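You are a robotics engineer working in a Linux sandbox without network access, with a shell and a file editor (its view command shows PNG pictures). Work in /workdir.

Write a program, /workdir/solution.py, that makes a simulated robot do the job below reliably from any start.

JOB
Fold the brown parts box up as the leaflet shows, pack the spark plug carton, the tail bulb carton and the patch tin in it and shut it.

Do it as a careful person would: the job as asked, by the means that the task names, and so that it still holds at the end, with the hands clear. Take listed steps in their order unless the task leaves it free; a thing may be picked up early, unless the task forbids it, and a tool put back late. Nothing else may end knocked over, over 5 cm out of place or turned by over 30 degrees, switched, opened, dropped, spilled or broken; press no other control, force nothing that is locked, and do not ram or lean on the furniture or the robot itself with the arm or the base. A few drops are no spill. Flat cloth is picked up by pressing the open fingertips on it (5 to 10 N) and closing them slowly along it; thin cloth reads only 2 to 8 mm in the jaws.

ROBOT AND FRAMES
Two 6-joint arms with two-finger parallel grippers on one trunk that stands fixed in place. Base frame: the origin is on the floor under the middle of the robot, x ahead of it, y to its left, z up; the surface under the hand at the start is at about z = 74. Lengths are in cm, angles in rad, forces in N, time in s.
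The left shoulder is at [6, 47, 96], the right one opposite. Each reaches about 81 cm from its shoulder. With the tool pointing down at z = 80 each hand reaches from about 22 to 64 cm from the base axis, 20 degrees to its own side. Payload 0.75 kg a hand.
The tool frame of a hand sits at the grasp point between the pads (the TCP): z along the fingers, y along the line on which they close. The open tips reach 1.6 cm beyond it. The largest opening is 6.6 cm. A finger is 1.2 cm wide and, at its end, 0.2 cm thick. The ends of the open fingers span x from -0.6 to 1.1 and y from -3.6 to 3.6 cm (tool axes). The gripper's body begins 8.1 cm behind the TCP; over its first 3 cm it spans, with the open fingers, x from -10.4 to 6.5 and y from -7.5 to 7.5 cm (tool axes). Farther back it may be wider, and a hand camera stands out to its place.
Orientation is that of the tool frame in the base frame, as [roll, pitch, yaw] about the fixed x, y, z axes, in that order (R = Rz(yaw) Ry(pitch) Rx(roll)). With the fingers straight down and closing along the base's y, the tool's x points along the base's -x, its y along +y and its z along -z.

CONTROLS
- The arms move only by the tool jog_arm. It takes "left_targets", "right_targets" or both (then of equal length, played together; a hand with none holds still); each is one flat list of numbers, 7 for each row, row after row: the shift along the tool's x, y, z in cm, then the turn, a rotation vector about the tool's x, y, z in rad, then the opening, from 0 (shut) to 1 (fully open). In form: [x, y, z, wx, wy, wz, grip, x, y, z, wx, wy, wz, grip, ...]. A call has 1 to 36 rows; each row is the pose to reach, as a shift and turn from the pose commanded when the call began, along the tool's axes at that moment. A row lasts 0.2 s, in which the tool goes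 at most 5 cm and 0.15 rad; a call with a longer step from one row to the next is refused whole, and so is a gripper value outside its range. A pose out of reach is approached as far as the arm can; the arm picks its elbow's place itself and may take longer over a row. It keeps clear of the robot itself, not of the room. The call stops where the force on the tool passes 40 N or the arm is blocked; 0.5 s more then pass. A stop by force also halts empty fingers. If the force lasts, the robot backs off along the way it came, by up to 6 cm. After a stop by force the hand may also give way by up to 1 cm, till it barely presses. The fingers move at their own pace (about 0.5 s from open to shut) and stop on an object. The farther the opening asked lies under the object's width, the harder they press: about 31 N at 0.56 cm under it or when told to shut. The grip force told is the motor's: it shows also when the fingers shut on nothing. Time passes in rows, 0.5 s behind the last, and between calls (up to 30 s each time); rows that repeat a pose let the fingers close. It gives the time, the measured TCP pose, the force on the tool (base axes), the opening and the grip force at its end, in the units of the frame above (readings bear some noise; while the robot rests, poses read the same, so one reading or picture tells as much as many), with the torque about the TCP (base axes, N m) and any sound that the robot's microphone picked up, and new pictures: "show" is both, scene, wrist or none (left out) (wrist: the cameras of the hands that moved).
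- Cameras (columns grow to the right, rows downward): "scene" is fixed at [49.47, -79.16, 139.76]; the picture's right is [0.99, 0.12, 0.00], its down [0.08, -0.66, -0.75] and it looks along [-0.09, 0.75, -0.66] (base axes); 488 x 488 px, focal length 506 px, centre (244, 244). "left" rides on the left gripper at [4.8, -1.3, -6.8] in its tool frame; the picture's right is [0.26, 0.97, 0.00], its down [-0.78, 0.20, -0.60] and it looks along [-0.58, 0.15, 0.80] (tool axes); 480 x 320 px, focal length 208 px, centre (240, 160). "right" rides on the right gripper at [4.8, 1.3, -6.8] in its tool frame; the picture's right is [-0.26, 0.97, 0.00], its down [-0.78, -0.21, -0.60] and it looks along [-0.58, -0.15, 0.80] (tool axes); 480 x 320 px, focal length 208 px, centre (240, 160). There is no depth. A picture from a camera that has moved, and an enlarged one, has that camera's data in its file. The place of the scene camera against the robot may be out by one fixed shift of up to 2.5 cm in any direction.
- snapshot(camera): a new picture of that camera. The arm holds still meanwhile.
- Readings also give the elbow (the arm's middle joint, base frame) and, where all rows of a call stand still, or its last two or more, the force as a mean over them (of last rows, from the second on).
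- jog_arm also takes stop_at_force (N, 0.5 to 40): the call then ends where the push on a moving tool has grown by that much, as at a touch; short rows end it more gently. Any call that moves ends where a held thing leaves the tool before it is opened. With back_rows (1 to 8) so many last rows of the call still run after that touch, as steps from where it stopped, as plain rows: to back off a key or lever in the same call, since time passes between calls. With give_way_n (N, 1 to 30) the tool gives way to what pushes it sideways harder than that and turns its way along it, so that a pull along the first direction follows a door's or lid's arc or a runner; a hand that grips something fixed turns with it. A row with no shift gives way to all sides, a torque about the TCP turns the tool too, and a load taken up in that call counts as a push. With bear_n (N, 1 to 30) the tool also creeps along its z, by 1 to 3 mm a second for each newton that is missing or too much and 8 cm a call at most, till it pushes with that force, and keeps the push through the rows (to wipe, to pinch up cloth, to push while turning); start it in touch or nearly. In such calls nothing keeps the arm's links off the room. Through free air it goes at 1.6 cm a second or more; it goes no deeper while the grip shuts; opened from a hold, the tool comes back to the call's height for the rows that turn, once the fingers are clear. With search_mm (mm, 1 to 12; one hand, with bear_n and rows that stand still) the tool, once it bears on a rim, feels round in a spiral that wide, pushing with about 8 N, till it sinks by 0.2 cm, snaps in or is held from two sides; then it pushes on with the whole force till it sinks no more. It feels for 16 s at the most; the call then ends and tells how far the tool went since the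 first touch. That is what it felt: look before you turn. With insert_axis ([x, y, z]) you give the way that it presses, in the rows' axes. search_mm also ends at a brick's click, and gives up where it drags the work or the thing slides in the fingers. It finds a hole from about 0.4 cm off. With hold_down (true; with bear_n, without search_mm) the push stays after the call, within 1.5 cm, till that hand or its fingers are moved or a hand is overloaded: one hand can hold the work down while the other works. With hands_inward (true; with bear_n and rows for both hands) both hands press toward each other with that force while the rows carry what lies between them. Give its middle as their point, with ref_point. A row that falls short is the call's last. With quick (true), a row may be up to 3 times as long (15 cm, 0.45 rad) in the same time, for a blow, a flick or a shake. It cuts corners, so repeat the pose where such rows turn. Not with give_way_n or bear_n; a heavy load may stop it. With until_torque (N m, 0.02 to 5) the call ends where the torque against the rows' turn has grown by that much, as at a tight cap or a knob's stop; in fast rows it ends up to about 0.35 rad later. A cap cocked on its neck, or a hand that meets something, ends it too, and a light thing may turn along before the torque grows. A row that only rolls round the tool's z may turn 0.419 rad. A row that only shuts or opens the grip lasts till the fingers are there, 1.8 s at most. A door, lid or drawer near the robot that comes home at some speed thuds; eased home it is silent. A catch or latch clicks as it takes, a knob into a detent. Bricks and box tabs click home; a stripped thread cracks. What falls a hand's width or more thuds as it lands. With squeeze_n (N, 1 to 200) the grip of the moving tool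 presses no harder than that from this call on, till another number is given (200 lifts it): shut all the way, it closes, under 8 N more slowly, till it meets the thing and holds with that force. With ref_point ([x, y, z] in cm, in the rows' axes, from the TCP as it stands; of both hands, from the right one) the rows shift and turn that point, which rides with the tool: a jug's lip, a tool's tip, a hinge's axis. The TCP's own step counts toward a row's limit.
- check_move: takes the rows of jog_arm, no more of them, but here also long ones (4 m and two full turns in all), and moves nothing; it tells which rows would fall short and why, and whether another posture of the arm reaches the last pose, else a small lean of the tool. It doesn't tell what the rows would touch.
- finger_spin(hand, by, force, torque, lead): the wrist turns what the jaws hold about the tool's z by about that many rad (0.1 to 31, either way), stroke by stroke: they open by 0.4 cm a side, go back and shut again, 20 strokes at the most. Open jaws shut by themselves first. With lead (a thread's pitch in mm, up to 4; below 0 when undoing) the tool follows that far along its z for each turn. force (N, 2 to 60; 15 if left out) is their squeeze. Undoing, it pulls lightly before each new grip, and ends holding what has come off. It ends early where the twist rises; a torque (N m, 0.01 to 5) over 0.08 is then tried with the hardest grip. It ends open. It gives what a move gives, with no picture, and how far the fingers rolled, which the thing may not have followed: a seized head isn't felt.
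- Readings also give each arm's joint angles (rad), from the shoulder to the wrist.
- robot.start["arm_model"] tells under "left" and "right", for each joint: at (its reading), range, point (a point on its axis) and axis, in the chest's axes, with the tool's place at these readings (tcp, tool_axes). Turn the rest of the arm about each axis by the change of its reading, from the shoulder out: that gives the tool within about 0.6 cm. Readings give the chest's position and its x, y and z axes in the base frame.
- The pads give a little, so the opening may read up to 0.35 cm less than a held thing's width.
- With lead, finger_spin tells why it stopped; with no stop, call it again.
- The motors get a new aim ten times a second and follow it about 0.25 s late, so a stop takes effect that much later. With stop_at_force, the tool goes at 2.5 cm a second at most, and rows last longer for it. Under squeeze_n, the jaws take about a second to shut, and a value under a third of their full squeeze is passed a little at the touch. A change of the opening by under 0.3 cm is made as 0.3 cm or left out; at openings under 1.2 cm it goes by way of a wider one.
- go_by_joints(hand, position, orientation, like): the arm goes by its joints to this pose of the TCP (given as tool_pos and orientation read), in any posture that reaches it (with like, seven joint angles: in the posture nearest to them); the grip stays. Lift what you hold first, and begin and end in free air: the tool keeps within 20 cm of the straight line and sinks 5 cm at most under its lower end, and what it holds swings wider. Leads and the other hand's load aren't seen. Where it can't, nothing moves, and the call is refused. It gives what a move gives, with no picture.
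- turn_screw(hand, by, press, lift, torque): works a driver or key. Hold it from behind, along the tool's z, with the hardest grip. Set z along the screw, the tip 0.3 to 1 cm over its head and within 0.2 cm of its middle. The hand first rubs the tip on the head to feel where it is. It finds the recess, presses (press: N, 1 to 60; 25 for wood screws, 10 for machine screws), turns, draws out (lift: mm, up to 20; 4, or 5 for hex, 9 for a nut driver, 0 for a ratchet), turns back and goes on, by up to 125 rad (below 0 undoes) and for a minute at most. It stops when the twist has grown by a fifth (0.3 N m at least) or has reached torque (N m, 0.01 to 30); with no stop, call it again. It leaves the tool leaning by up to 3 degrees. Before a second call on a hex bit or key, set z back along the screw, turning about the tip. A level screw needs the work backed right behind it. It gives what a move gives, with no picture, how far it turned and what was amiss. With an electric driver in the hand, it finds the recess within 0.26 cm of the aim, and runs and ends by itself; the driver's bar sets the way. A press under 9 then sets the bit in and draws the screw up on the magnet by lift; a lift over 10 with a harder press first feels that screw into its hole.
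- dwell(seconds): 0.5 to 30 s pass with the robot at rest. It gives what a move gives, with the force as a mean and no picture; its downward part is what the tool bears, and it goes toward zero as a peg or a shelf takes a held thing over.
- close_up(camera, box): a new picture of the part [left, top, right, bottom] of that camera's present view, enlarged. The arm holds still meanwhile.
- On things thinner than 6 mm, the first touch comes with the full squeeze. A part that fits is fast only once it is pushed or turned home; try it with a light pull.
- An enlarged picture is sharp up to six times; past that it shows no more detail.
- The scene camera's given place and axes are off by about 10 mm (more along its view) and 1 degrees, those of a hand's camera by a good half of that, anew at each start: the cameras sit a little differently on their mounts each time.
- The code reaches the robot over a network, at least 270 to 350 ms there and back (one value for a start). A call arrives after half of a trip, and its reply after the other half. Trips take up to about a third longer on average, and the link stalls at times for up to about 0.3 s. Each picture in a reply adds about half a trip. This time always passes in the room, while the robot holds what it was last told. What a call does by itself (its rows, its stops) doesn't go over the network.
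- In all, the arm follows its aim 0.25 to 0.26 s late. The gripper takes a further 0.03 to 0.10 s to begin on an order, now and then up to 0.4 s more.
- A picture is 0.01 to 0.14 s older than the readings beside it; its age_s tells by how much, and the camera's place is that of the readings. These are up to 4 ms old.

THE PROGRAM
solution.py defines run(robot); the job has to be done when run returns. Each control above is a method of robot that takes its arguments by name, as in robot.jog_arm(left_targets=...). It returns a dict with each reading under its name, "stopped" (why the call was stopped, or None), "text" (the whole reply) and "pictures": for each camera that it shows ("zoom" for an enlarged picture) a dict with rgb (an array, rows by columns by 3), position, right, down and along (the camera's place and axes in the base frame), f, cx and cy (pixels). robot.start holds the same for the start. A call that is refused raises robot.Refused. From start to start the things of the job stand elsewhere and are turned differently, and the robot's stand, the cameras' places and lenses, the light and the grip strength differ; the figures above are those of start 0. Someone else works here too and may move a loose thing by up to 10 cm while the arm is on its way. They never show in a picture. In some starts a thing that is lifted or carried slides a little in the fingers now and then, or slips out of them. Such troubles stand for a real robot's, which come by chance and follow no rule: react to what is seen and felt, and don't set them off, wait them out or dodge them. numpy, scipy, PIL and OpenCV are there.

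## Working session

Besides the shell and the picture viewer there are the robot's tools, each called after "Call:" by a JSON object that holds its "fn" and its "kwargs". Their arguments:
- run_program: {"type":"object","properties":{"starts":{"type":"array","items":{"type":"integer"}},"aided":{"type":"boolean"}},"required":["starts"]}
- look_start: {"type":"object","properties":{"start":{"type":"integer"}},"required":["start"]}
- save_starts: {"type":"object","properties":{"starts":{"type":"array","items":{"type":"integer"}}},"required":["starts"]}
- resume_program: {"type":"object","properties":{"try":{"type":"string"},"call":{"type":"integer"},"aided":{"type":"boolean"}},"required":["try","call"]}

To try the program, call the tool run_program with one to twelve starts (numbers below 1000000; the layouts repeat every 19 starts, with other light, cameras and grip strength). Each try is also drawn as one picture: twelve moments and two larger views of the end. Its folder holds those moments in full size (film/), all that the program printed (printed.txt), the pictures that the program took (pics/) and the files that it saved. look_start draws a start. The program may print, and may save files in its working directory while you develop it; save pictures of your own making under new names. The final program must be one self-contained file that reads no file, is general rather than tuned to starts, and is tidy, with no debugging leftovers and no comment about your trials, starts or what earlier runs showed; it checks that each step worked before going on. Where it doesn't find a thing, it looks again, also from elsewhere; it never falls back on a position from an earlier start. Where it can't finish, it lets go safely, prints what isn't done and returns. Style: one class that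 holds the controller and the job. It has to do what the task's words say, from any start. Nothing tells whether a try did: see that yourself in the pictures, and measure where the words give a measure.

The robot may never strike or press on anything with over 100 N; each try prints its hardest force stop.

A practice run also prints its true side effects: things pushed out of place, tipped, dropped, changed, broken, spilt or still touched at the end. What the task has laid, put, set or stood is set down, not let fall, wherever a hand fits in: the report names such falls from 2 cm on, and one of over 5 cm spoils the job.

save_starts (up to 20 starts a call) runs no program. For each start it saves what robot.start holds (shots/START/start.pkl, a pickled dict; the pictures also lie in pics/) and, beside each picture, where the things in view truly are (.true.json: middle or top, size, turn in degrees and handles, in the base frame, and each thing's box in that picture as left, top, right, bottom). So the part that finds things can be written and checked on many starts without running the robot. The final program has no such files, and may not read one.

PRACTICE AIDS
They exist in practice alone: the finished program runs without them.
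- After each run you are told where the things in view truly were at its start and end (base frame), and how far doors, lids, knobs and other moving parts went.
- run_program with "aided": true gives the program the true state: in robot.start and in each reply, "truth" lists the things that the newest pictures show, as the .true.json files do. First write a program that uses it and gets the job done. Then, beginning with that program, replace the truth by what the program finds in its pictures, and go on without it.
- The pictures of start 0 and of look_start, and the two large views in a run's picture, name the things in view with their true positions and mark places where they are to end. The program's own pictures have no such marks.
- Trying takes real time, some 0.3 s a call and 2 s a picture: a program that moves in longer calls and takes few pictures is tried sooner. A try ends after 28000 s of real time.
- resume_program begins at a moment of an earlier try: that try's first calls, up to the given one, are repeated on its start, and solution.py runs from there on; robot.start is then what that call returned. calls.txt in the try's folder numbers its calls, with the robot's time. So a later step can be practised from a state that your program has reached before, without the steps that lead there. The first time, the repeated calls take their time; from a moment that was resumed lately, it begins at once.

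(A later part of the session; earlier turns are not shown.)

```bash
cd /workdir; ls -t dev | head -40 | tr '\n' ' '; grep -l "backstop\|on_flap\|flap" dev/*.py | tr '\n' ' '; sed -n '203,240p' runs/077_start11/printed.txt | cut -c1-330
```

```text
x2.py h.py x3.py x1.py e24.py e23.py e22.py e21.py e20.py prim.py e19.py e18.py lib.py e17.py e15.py e14.py e16.py look.py e11.py e13.py e12.py e10.py e9.py e8.py e7.py e3.py e6.py flat.py e5.py e4.py kin.py e2.py e1.py dev/e19.py dev/e20.py dev/e21.py dev/e22.py dev/e23.py dev/h.py dev/lib.py dev/prim.py dev/x2.py 581 ==  shut t=1430
583 look () moved 0.1 pose [ 37.3   0.  180.7] err [-0.74 -0.26 -0.27] share 0.99 [0.99, 0.78, 0.75, 0.53, 0.54, 0.48] front=92/90 top=91/79 inner=90/100 flap=40/46 ns=92/89 nfe=86/90 nbe=86/87 nw=141/90 fs=90/90 ffe=86/90 fbe=86/86 fw=96/94
593 look () moved 0.5 pose [ 40.7   0.1 178.9] err [-0.69 -0.3  -0.13] share 1.00  front=91/90 top=91/79 inner=90/100 flap=40/46 ns=89/89 nfe=85/90 nbe=86/87 nw=142/90 fs=91/90 ffe=86/90 fbe=86/86 fw=95/94
599 look ('back',) moved 0.4 pose [ 40.6   0.4 178.4] err [-0.72 -0.43 -0.58] share 0.97  front=92/90 top=91/79 inner=90/100 flap=42/46 ns=89/89 nfe=85/90 nbe=86/87 nw=142/90 fs=90/90 ffe=86/90 fbe=86/86 fw=95/94
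603     [ 29.2    2.09 -47.96   3.  ] in [28.32  3.26] out [30.42  0.94] w 3.13 sh 0.3 F [2 0 2] top=79 inner=100 flap=46 nw=90 fw=94 box(41.3,0.8,179)t0
604     [ 29.2    2.09 -47.96   0.  ] in [29.13  2.22] out [29.26  2.07] w 0.2 sh 0.1 F [2 1 4] top=79 inner=100 flap=40 nw=90 fw=94 box(41.3,0.8,179)t0
605     [16.15 20.12 12.    0.  ] in [16.35 19.95] out [16.55 19.99] w 0.2 sh 0.4 F [ 2  3 -1] top=79 inner=100 lid=12 flap=39 nw=90 fw=94 box(41.3,0.9,179)t0
606     [ 25.34  12.61 -17.96   0.  ] in [25.37 12.44] out [25.56 12.38] w 0.2 sh 0.8 F [-4 -2 -2] top=79 inner=100 lid=2 flap=42 nw=90 fw=94 box(41.3,0.9,179)t0
610 look ('back',) moved 0.2 pose [ 40.5   0.6 178.4] err [-0.78 -0.34 -0.56] share 0.99  front=93/90 top=91/79 inner=90/100 back=15/17 flap=45/42 ns=89/89 nfe=85/90 nbe=86/87 nw=142/90 fs=91/90 ffe=86/90 fbe=86/86 fw=95/94
612     [ 25.05   3.24 -45.     0.  ] in [25.31  3.22] out [25.31  3.22] w 0.0 sh 0.0 F [2 1 1] top=79 inner=100 back=17 flap=42 nw=90 fw=94 box(41.3,0.9,179)t0
617 look ('back',) moved 0.2 pose [ 40.7   0.6 178.3] err [-0.62 -0.32 -0.65] share 1.01  front=91/90 top=91/79 inner=90/100 back=33/82 flap=45/42 ns=89/89 nfe=85/90 nbe=86/87 nw=142/90 fs=91/90 ffe=86/90 fbe=86/86 fw=95/94
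626     [ 13.   17.  -40.    4.2] in [ 9.54 19.66] out [12.79 16.92] w 4.25 sh 0.4 F [ 0  0 -2] top=81 inner=98 back=90 lid=59 flap=42 nw=90 fw=94 box(41.3,0.9,179)t0
628 look ('lid',) moved 0.1 pose [ 40.7   0.6 178.6] err [-0.55 -0.34 -0.37] share 1.00  front=91/90 top=91/81 inner=90/98 back=92/90 lid=58/59 flap=45/42 ns=89/89 nfe=85/90 nbe=86/90 nw=142/90 fs=90/90 ffe=86/90 fbe=86/90 fw=95/94
632     both (array([ 1.54, -4.68,  6.68]), array([-1,  1,  1])) (array([1.31, 3.34, 6.  ]), array([0, 1, 0])) top=81 inner=98 back=90 lid=84 flap=46 nw=90 fw=94 box(41.2,0.4,179)t0
633     both (array([  0.01, -11.84,  13.  ]), array([ 0,  0, -1])) (array([0.97, 3.48, 5.7 ]), array([4, 2, 9])) top=81 inner=98 back=90 lid=86 flap=38 nw=90 fw=94 box(41.4,1.1,177)t0
635     [ 20.  14. -45.   0.] in [20.2  13.72] out [20.2  13.72] w 0.0 sh 0.8 F [-1  0 -2] top=81 inner=98 back=51 lid=50 flap=37 nw=90 fw=94 box(41.8,1.2,178)t0
637 look () moved 0.9 pose [ 41.2   1.  177.6] err [-0.56 -0.19 -0.45] share 0.98 [0.5, 0.54, 0.98, 0.98, 0.42] front=90/90 top=91/81 inner=90/98 back=53/51 lid=44/50 flap=48/37 ns=90/89 nfe=86/90 nbe=86/90 nw=142/90 fs=90/90 ffe=86/90 fbe=87/90 fw=92/94
648     [ 13.   17.  -40.    4.2] in [ 9.71 19.71] out [12.88 17.03] w 4.15 sh 0.3 F [ 0  1 -2] top=82 inner=97 back=72 lid=56 flap=38 nbe=108 nw=86 fw=92 box(41.7,4.3,178)t0
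650 look ('lid',) moved 2.0 pose [ 41.1   3.  177.1] err [-0.6  -1.33 -0.85] share 0.78  front=90/90 top=91/82 inner=90/97 back=83/72 lid=47/56 flap=43/38 ns=90/89 nfe=86/91 nbe=86/107 nw=142/86 fs=90/90 ffe=86/90 fbe=87/88 fw=92/92
655     both (array([ 0.59, -4.43,  8.65]), array([ 2, -5, 18])) (array([-0.33,  3.16,  7.73]), array([ 4,  9, 22])) top=82 inner=97 back=80 lid=59 flap=108 nbe=106 nw=95 fw=91 box(41.8,6.1,179)t0
656     both (array([  0.44, -11.95,  13.12]), array([ 1,  0, -2])) (array([0.58, 3.53, 4.61]), array([-1,  0,  2])) top=82 inner=97 back=72 lid=55 flap=62 nw=90 fw=91 box(42.5,13.4,178)t0
658     [ 20.  14. -45.   0.] in [20.   14.23] out [20.   14.23] w 0.0 sh 0.7 F [-2 -2 -2] top=82 inner=97 back=72 lid=55 flap=62 nw=90 fw=91 box(42.5,13.4,178)t0
663 look () moved 10.1 pose [ 41.8  13.  177.3] err [-0.67 -0.38 -0.67] share 0.60 [0.17, 0.27, 0.15, 0.1, 0.32, 0.33, 0.43, 0.44, 0.6, 0.43] front=89/90 top=91/82 inner=90/97 back=65/71 lid=51/55 flap=62/62 ns=91/92 nfe=86/90 nbe=86/89 nw=142/90 fs=90/90 ffe=86/90 fbe=87/88 fw=93/91
665 STOPPED stopped in row 11 (left hand): the force on the tool passed its limit 
Traceback (most recent call last):
  File "solution.py", line 569, in travel
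    self.move(arm, *self.swing(arm, way, height), step=4, turn=.14)
    ~~~~~~~~~^^^^^^^^^^^^^^^^^^^^^^^^^^^^^^^^^^^^^^^^^^^^^^^^^^^^^^
  File "solution.py", line 537, in move
    self.send([(arm, self.rows(arm, ways, step, turn))], **options)
    ~~~~~~~~~^^^^^^^^^^^^^^^^^^^^^^^^^^^^^^^^^^^^^^^^^^^^^^^^^^^^^^
  File "solution.py", line 533, in send
    raise Miss("the hand was stopped")
<run_path>.Miss: the hand was stopped
665 FAILED shut the hand was stopped top=82 inner=97 back=75 lid=57 flap=27 nw=90 fw=91 box(41.8,14.6,177)t0
```

```bash
cd /workdir; cat dev/e22.py dev/e23.py dev/e24.py; for r in runs/06[6-9]_start11 runs/070_start11; do echo "#### $r"; tail -n 40 $r/printed.txt | cut -c1-200; done | tail -n 110
```

```text
def run(robot):
    d=Dev(robot); d.load('/workdir/runs/063_start11/backed.pkl'); d.hide=('Rbe','Lbe','Rs','Ls','Rfe','Lfe','fw','top','in','Rw','Lw'); d.digits=1
    k=Pinch(d,'right',(0,0,0),(0,1,0),(-1,0,0),3); k.side=0
    R=d.aim['left'][1]
    def L(ws,tag='',**kw):
        d.tip('left',[((0,y,z),R,N,(0,f,-p)) for y,z,f,p in ws],**kw)
        b,l,f=[d.truth[n]['now'] for n in('back wall','lid','lid flap')]; v=d.at('left')-d.toB(d.truth['box']['centre'])*[1,1,0]; v=v[1:]-chain(b,l,0); a=rad(b+l+f)
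        d.rep('left','r %.2f off %.2f'%(v@[np.cos(a),np.sin(a)],v@[np.sin(a),-np.cos(a)]))
    k.go((8.3,.2,-27,0,0),(8.6,.8,-25,0,0),(9.5,.8,-12,0,0),tag='shift',step=1); d.settle('right'); k.go((9.5,.2,-12,0),(9.5,.2,-12,0,15),step=.5,rest=2,tag='stop')
    W=A([(-6.4,11.5,2),(-6.4,10.3,2.5),(-6.3,9.3,3),(-6.1,8.5,4),(-5.9,8,5),(-5.7,7.5,6)])
    for t in np.arange(0,5.01,.25):
        y,z,f=[np.interp(t,range(6),W[:,i]) for i in range(3)]
        L([(y,z,f,1)],'push',step=.3,rest=1,show='wrist' if t%1==0 else 'none')
        if d.seen.get('lid',{}).get('now',90)<50: return
def run(robot):
    d=Dev(robot); d.load('/workdir/runs/062_start11/half.pkl'); d.fix(); d.hide=('Rbe','Lbe','Rs','Ls','Rfe','Lfe','fw','top','in','Rw','Lw'); d.digits=1
    k=Pinch(d,'right',(0,0,0),(0,1,0),(-1,0,0),3); k.side=0
    d.tip('left',[((0,-7.4,5.8),N,N,(0,0,0)),((0,-11,9),),((0,-14,14),)])
    v=Pinch(d,'left',(0,0,0),(0,-1,0),(-1,0,0),8); v.side=1
    def L(ws,tag='',w=4.2,ro=-40,**kw):
        d.go(left=[(*v.way(-y,z,ro,w)[:3],d.bR@[0,f,-p]) for y,z,f,p in ws],**kw)
        b,l,f=[d.truth[n]['now'] for n in('back wall','lid','lid flap')]; x=d.at('left')-d.toB(d.truth['box']['centre'])*[1,1,0]; x=x[1:]-chain(b,l,0); a=rad(b+l+f)
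        d.rep('left',tag+' r %.2f off %.2f'%(x@[np.cos(a),np.sin(a)],x@[np.sin(a),-np.cos(a)]))
    L([(-13,17,0,0),(-6.4,16,0,0)],'above'); d.settle('left')
    L([(-6.4,13.5,0,0),(-6.6,12,0,.5)],'on flap',step=.7,rest=2)
    k.go((5,12,-45,0),(12,8,-12,0),(12,1,-12,0),tag='away'); d.settle('right')
    k.go((9.2,.8,-12,0),step=1,tag='behind'); d.settle('right'); k.go((9.2,.2,-12,0),(9.2,.2,-12,0,15),step=.5,rest=2,tag='stop'); d.zoom(d.B(0,0,6),18); d.save('backed')
    for y,z,f in((-6.6,10.5,1),(-6.5,9.3,1.5),(-6.3,8.5,2),(-6,8,2.5),(-5.7,7.6,3),(-5.4,7.2,4),(-5.4,6.8,4),(-5.5,6.4,4),(-5.7,6,4)):
        L([(y,z,f,.5)],'push',step=.5,rest=1)
        if d.seen.get('lid',{}).get('now',90)<50: return
    d.zoom(d.B(0,0,6),18); d.save('in')
def run(robot):
    d=Dev(robot); d.load('/workdir/runs/069_start11/pressed.pkl'); d.hide=('Rbe','Lbe','Rs','Ls','Rfe','Lfe','Rw','Lw'); d.digits=1
    v=Pinch(d,'left',(0,0,0),(0,-1,0),(-1,0,0),8); v.side=1
    d.go(left=[v.way(8.5,2.8,-40,4.2,0),v.way(9,6,-40,4.2,0),v.way(11,12,-40,4.2,0)],step=1); d.fix()
    v.side=0
    v.go((5,11,-10,0),(5,8.5,-10,0),tag='over'); d.settle('left')
    for z,P in((7,1),(6.5,2),(6,3),(5.5,3),(5.4,6),(5.4,10)):
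        v.go((5,z,-10,0,P),step=.4,rest=2,tag='press')
    d.call('dwell',seconds=4); d.zoom(d.B(0,0,3),15)
    v.go((5,5.4,-10,0,0),(5,12,-10,0,0),tag='free'); d.call('dwell',seconds=10); d.zoom(d.B(0,0,3),15); d.hide=(); print(d.ang()); d.call('dwell',seconds=30);  d.zoom(d.B(0,0,3),15); print(d.ang()); print(d.truth)
#### runs/066_start11
284 shift in (9.53 0.05 0.76) out (9.53 0.05 0.76) w 0.0 sh 0.2 F [-2 -2  2] bw=90.5 lid=59.0 flap=62.6 box(-0.0,0.3,0.1) y178 t0
285 stop in (9.53 -0.09 -0.22) out (9.53 -0.09 -0.22) w 0.0 sh 0.5 F [ 5  5 14] bw=90.5 lid=59.1 flap=62.6 box(-0.0,0.3,0.1) y178 t0
287 push l [ 0.   -6.31 10.29] err [-0.    0.09 -0.  ] F [ 0 -3  3] bw=90.5 lid=62.2 flap=75.4 box(0.1,0.6,0.1) y178 t0
288 push l [-0.02 -6.05  9.42] err [-0.02  0.14  0.12] F [ 0 -6  3] bw=90.4 lid=63.0 flap=93.0 box(0.1,0.6,0.1) y178 t0
289 push l [ 1.46 -4.64  9.17] err [1.43 1.46 0.17] F [ 2 -2  1] bw=54.5 lid=36.1 flap=53.4 box(0.2,-6.7,0.2) y180 t0
#### runs/067_start11
284 shift in (9.53 0.05 0.76) out (9.53 0.05 0.76) w 0.0 sh 0.2 F [-2 -2  2] bw=90.5 lid=59.0 flap=62.6 box(-0.0,0.3,0.1) y178 t0
285 stop in (9.53 -0.09 -0.22) out (9.53 -0.09 -0.22) w 0.0 sh 0.5 F [ 5  5 14] bw=90.5 lid=59.1 flap=62.6 box(-0.0,0.3,0.1) y178 t0
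286 r 2.33 off 0.34 l [ 0.17 -6.35 11.27] err [ 0.16  0.06 -0.22] F [ 0 -1  1] bw=90.4 lid=59.7 flap=66.2 box(0.2,0.5,0.1) y178 t0
287 r 2.25 off 0.33 l [ 0.18 -6.19 11.23] err [0.18 0.22 0.03] F [ 0 -1  2] bw=90.4 lid=59.5 flap=70.2 box(0.2,0.5,0.1) y178 t0
288 r 2.30 off 0.28 l [ 0.13 -6.17 10.86] err [ 0.13  0.24 -0.03] F [ 0 -3  2] bw=90.4 lid=60.2 flap=73.9 box(0.2,0.5,0.1) y178 t0
289 r 2.32 off 0.26 l [ 0.22 -6.17 10.6 ] err [0.21 0.24 0.  ] F [-1 -3  3] bw=90.4 lid=60.8 flap=76.5 box(0.2,0.5,0.1) y178 t0
290 r 2.29 off 0.33 l [ 0.15 -6.11 10.45] err [0.15 0.29 0.15] F [-1 -3  2] bw=90.5 lid=61.3 flap=78.7 box(0.2,0.6,0.1) y178 t0
291 r 2.29 off 0.37 l [ 0.09 -6.17 10.07] err [0.09 0.21 0.02] F [ 0 -4  3] bw=90.5 lid=62.6 flap=81.4 box(0.2,0.6,0.1) y178 t0
292 r 2.18 off 0.39 l [ 0.11 -6.14  9.96] err [0.1  0.21 0.16] F [-1 -4  4] bw=90.5 lid=63.3 flap=83.0 box(0.2,0.6,0.1) y178 t0
293 r 2.20 off 0.36 l [ 0.07 -6.12  9.78] err [0.07 0.2  0.23] F [-1 -3  3] bw=90.5 lid=63.7 flap=84.4 box(0.1,0.6,0.1) y177 t0
294 r 2.25 off 0.39 l [ 0.11 -6.17  9.44] err [0.11 0.13 0.14] F [-1 -4  2] bw=90.5 lid=64.7 flap=86.7 box(0.1,0.6,0.1) y177 t0
295 r 2.20 off 0.41 l [ 0.08 -6.12  9.31] err [0.08 0.13 0.21] F [-1 -4  2] bw=90.5 lid=65.2 flap=89.4 box(0.1,0.6,0.1) y177 t0
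296 r 2.05 off -12.59 l [ 1.29 -5.08  8.9 ] err [ 1.26  1.12 -0.  ] F [ 1 -1  1] bw=56.9 lid=38.4 flap=53.9 box(0.2,-6.0,0.2) y179 t0
#### runs/068_start11
277 above r 1.74 off 2.72 l [-0.06 -6.3  15.91] err [-0.08  0.11 -0.1 ] F [ 2 -2  2] bw=90.5 lid=52.9 flap=52.7 box(0.0,0.0,0.1) y178 t0
280 on flap r 2.65 off 0.31 l [-0.04 -6.75 12.15] err [-0.03 -0.17  0.16] F [0 0 2] bw=90.5 lid=55.8 flap=63.1 box(0.1,0.0,0.1) y178 t0
281 away in (12.02 0.13 1.02) out (12.02 0.13 1.02) w 0.0 sh 0.8 F [0 0 1] bw=90.5 lid=56.1 flap=63.1 box(0.1,0.0,0.1) y178 t0
282 behind in (9.18 0.21 0.84) out (9.18 0.21 0.84) w 0.0 sh 0.5 F [-1 -1  1] bw=90.5 lid=56.3 flap=63.1 box(0.1,0.0,0.1) y178 t0
285 stop in (9.29 -0.30 -0.15) out (9.29 -0.30 -0.15) w 0.0 sh 0.0 F [5 6 9] bw=90.5 lid=56.7 flap=63.1 box(0.1,0.0,0.1) y178 t0
saved backed at call 286
287 push r 2.64 off 0.26 l [ 0.06 -6.74 10.65] err [ 0.07 -0.14  0.15] F [-1 -1  2] bw=90.5 lid=60.4 flap=70.6 box(0.1,0.3,0.1) y178 t0
288 push r 2.69 off 0.22 l [ 0.08 -6.62  9.43] err [ 0.08 -0.12  0.13] F [-1 -2  2] bw=90.5 lid=63.4 flap=82.2 box(0.1,0.3,0.1) y178 t0
289 push r 2.66 off 0.21 l [ 0.1  -6.59  8.56] err [ 0.09 -0.28  0.05] F [ 1 -4  2] bw=90.5 lid=66.4 flap=87.3 box(0.1,0.3,0.1) y178 t0
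290 push r 2.59 off 0.17 l [ 0.09 -6.11  8.21] err [ 0.09 -0.1   0.21] F [ 1 -5  2] bw=90.4 lid=67.3 flap=98.2 box(0.1,0.3,0.1) y178 t0
291 push r 2.65 off 0.18 l [ 0.11 -5.77  7.74] err [ 0.12 -0.06  0.14] F [ 2 -5  2] bw=90.4 lid=68.6 flap=107.7 box(0.1,0.3,0.1) y178 t0
292 push r 2.66 off 0.16 l [ 0.06 -5.29  7.42] err [0.09 0.09 0.23] F [ 0 -6  2] bw=90.4 lid=69.9 flap=118.7 box(0.1,0.3,0.1) y178 t0
293 push r 2.69 off 0.17 l [ 0.11 -5.29  7.04] err [0.13 0.1  0.25] F [ 0 -5  3] bw=90.4 lid=71.4 flap=119.8 box(0.1,0.3,0.1) y178 t0
294 push r 2.93 off 0.20 l [ 0.36 -5.24  6.66] err [0.38 0.25 0.26] F [-2 -2  2] bw=90.5 lid=72.0 flap=120.8 box(0.3,0.3,0.2) y179 t0
295 push r 3.15 off 0.26 l [ 0.61 -5.35  6.3 ] err [0.62 0.34 0.31] F [-1 -2  2] bw=90.5 lid=72.5 flap=119.1 box(0.4,0.3,0.1) y-180 t0
saved in at call 296
#### runs/069_start11
297 push r 3.26 off 0.17 l [ 0.61 -5.73  5.84] err [0.61 0.37 0.14] F [ 0 -2  1] bw=90.5 lid=73.9 flap=110.7 box(0.3,0.3,0.1) y179 t0
298 push r 3.19 off 0.28 l [ 0.18 -6.57  5.75] err [0.19 0.03 0.15] F [-3  2 -1] bw=90.2 lid=75.1 flap=97.7 box(-0.0,0.3,0.1) y179 t0
299 push r 3.22 off 0.26 l [ 0.22 -7.43  5.83] err [0.23 0.06 0.23] F [-3  3 -1] bw=89.5 lid=75.4 flap=96.8 box(0.1,-0.6,0.1) y179 t0
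300 push r 3.25 off 0.29 l [ 0.22 -8.15  5.84] err [0.23 0.13 0.24] F [-2  3  0] bw=88.9 lid=75.9 flap=96.0 box(0.1,-1.3,0.1) y178 t0
302 down r 3.10 off 0.33 l [ 0.15 -8.13  5.41] err [0.16 0.32 0.82] F [ 1  2 12] bw=86.4 lid=80.7 flap=94.7 box(0.1,-1.4,0.2) y178 t0
303 down r 3.14 off 0.33 l [ 0.08 -7.89  5.25] err [0.09 0.53 1.66] F [ 3  0 18] bw=86.4 lid=81.0 flap=99.3 box(0.1,-1.4,0.1) y178 t0
304 down r 3.12 off 0.33 l [ 0.   -7.59  5.1 ] err [0.04 0.8  2.33] F [ 4 -3 22] bw=86.5 lid=81.4 flap=104.9 box(0.1,-1.4,0.1) y178 t0
305 down r 3.11 off 0.36 l [-0.05 -7.54  5.06] err [-0.01  0.84  2.38] F [ 5 -3 27] bw=86.5 lid=81.6 flap=106.3 box(0.1,-1.4,0.1) y178 t0
307 away in (14.00 -0.00 11.94) out (14.00 -0.00 11.94) w 0.0 sh -0.0 F [ 2  1 -2] bw=86.5 lid=81.7 flap=106.6 box(0.1,-1.4,0.1) y178 t0
saved pressed at call 309
310 free r -2.96 off 3.47 l [  0.17 -11.03  12.05] err [ 0.18 -0.02  0.05] F [-2  1 -2] bw=86.4 lid=80.4 flap=92.8 box(0.2,-2.2,0.1) y178 t0
Rs=89.8 Ls=89.8 Rfe=89.6 Lbe=89.4 fw=89.5 top=94.2 in=84.9 bw=86.4 lid=80.4 Rw=93.7 Lw=93.3 flap=92.8 box(0.2,-2.2,0.1) y178 t0
Rs=89.8 Ls=89.8 Rfe=89.6 Lbe=89.4 fw=89.5 top=94.2 in=84.9 bw=86.4 lid=80.4 Rw=93.7 Lw=93.3 flap=92.8 box(0.2,-2.2,0.1) y178 t0
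#### runs/070_start11
311 over in (4.93 -0.22 8.58) out (4.93 -0.22 8.58) w 0.0 sh 0.7 F [0 0 3] fw=89.5 top=94.3 in=84.9 bw=86.3 lid=80.3 flap=92.8 box(0.0,0.0,0.1) y178 t0
313 press in (5.19 -0.12 7.05) out (5.19 -0.12 7.05) w 0.0 sh 1.0 F [0 0 2] fw=89.5 top=94.3 in=84.9 bw=87.0 lid=86.3 flap=91.4 box(0.0,0.0,0.1) y178 t0
314 press in (5.32 -0.03 6.42) out (5.32 -0.03 6.42) w 0.0 sh 0.9 F [ 0 -1  2] fw=89.5 top=94.3 in=84.9 bw=87.2 lid=88.8 flap=90.0 box(0.0,0.0,0.1) y178 t0
315 press in (5.44 -0.16 5.57) out (5.44 -0.16 5.57) w 0.0 sh 1.1 F [0 0 2] fw=89.5 top=94.3 in=84.9 bw=87.5 lid=92.1 flap=87.5 box(0.0,-0.1,0.1) y178 t0
316 press in (5.42 -0.13 5.08) out (5.42 -0.13 5.08) w 0.0 sh 1.0 F [0 0 2] fw=89.5 top=94.3 in=84.9 bw=87.6 lid=94.0 flap=85.8 box(0.0,0.0,0.1) y178 t0
317 press in (5.55 -0.26 4.88) out (5.55 -0.26 4.88) w 0.0 sh 0.4 F [ 2 -2  4] fw=89.5 top=94.3 in=84.9 bw=87.7 lid=94.9 flap=84.8 box(0.1,-0.1,0.1) y178 t0
318 press in (5.58 -0.29 4.77) out (5.58 -0.29 4.77) w 0.0 sh 0.3 F [ 2 -3  9] fw=89.5 top=94.3 in=84.9 bw=87.9 lid=94.8 flap=84.9 box(0.1,-0.1,0.1) y178 t0
321 free in (4.88 0.18 12.03) out (4.88 0.18 12.03) w 0.0 sh -0.0 F [ 0 -1 -2] fw=89.5 top=94.3 in=84.9 bw=87.7 lid=94.9 flap=84.8 box(0.1,-0.1,0.2) y178 t0
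Rs=89.8 Ls=89.8 Rfe=89.6 Rbe=89.5 fw=89.5 top=94.3 in=84.9 bw=87.7 lid=94.9 Rw=93.3 Lw=92.9 flap=84.8 box(0.1,-0.1,0.2) y178 t0
Rs=89.8 Ls=89.8 Rfe=89.6 Rbe=89.5 fw=89.5 top=94.3 in=84.9 bw=87.7 lid=94.9 Rw=93.3 Lw=92.9 flap=84.8 box(0.1,-0.1,0.2) y178 t0
{'box': {'name': 'brown parts box', 'centre': [42.0, 1.9, 74.2], 'size': [19.3, 15.3, 0.3], 'yaw': 178.0, 'tilt': 0, 'foot_top_z': [74.0, 74.3]}, 'spark plug carton': {'name': 'spark plug carton', 'ce
```

```bash
cd /workdir; tail -n 22 runs/077_start5/printed.txt | cut -c1-220; ls runs/077_start5/pics | tail -8; grep -h "STOPPED" runs/077_start*/printed.txt | cut -c1-100 | sed 's/^[0-9]* //; s/row [0-9]*/row/' | sort | uniq -c
```

```text
 56   spot patch tin right (array([ 48.1, -30. , -14.2]), array([-0.43, -0.38]), 0)
 68 carry patch tin True [ 44. -47. 180.] true [44.7, -46.5, 75.0] 1.0 0
 68 done clear_table  box(44.8,17.2,150)t0
saved clear_table at call 68
 68 ==  fold_sides t=140
 85 look () moved 4.7 pose [ 45.8   9.4 167.5] err [-0.14 -0.53 -0.47] share 0.99  
 98 look () moved 1.5 pose [ 45.5   7.2 174.3] err [-0.09 -0.52 -0.71] share 0.99  
110 look () moved 1.0 pose [ 45.4   6.6 177.7] err [-0.08 -0.5  -0.27] share 0.98  
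114 look ('near side',) moved 0.1 pose [ 45.5   6.6 177.7] err [ 0.01 -0.55 -0.3 ] share 0.99  
123 look ('near side',) moved 0.6 pose [ 45.9   6.5 178.8] err [ 0.08 -0.55 -1.2 ] share 0.99  ns=18/20
131 STOPPED stopped in row 14 (left hand): the force on the tool passed its limit 
Traceback (most recent call last):
  File "solution.py", line 1009, in work
    self.move(plane.arm, *(self.in_plane(plane, toe, *row) for row in rows), **options)
    ~~~~~~~~~^^^^^^^^^^^^^^^^^^^^^^^^^^^^^^^^^^^^^^^^^^^^^^^^^^^^^^^^^^^^^^^^^^^^^^^^^^
  File "solution.py", line 537, in move
    self.send([(arm, self.rows(arm, ways, step, turn))], **options)
    ~~~~~~~~~^^^^^^^^^^^^^^^^^^^^^^^^^^^^^^^^^^^^^^^^^^^^^^^^^^^^^^
  File "solution.py", line 533, in send
    raise Miss("the hand was stopped")
<run_path>.Miss: the hand was stopped
131 FAILED fold_sides the hand was stopped ns=30 box(46.3,7.3,182)t0
139_left.json
139_left.png
149_zoom.json
149_zoom.png
150_left.json
150_left.png
161_zoom.json
161_zoom.png
      2 STOPPED stopped in row (left hand): the force on the tool passed its limit 
      6 STOPPED stopped in row (left hand): the held thing left the tool; the comma
      1 STOPPED stopped in row (right hand): the force on the tool passed its limit 
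      1 STOPPED stopped in row (right hand): the held thing left the tool; the comm
```

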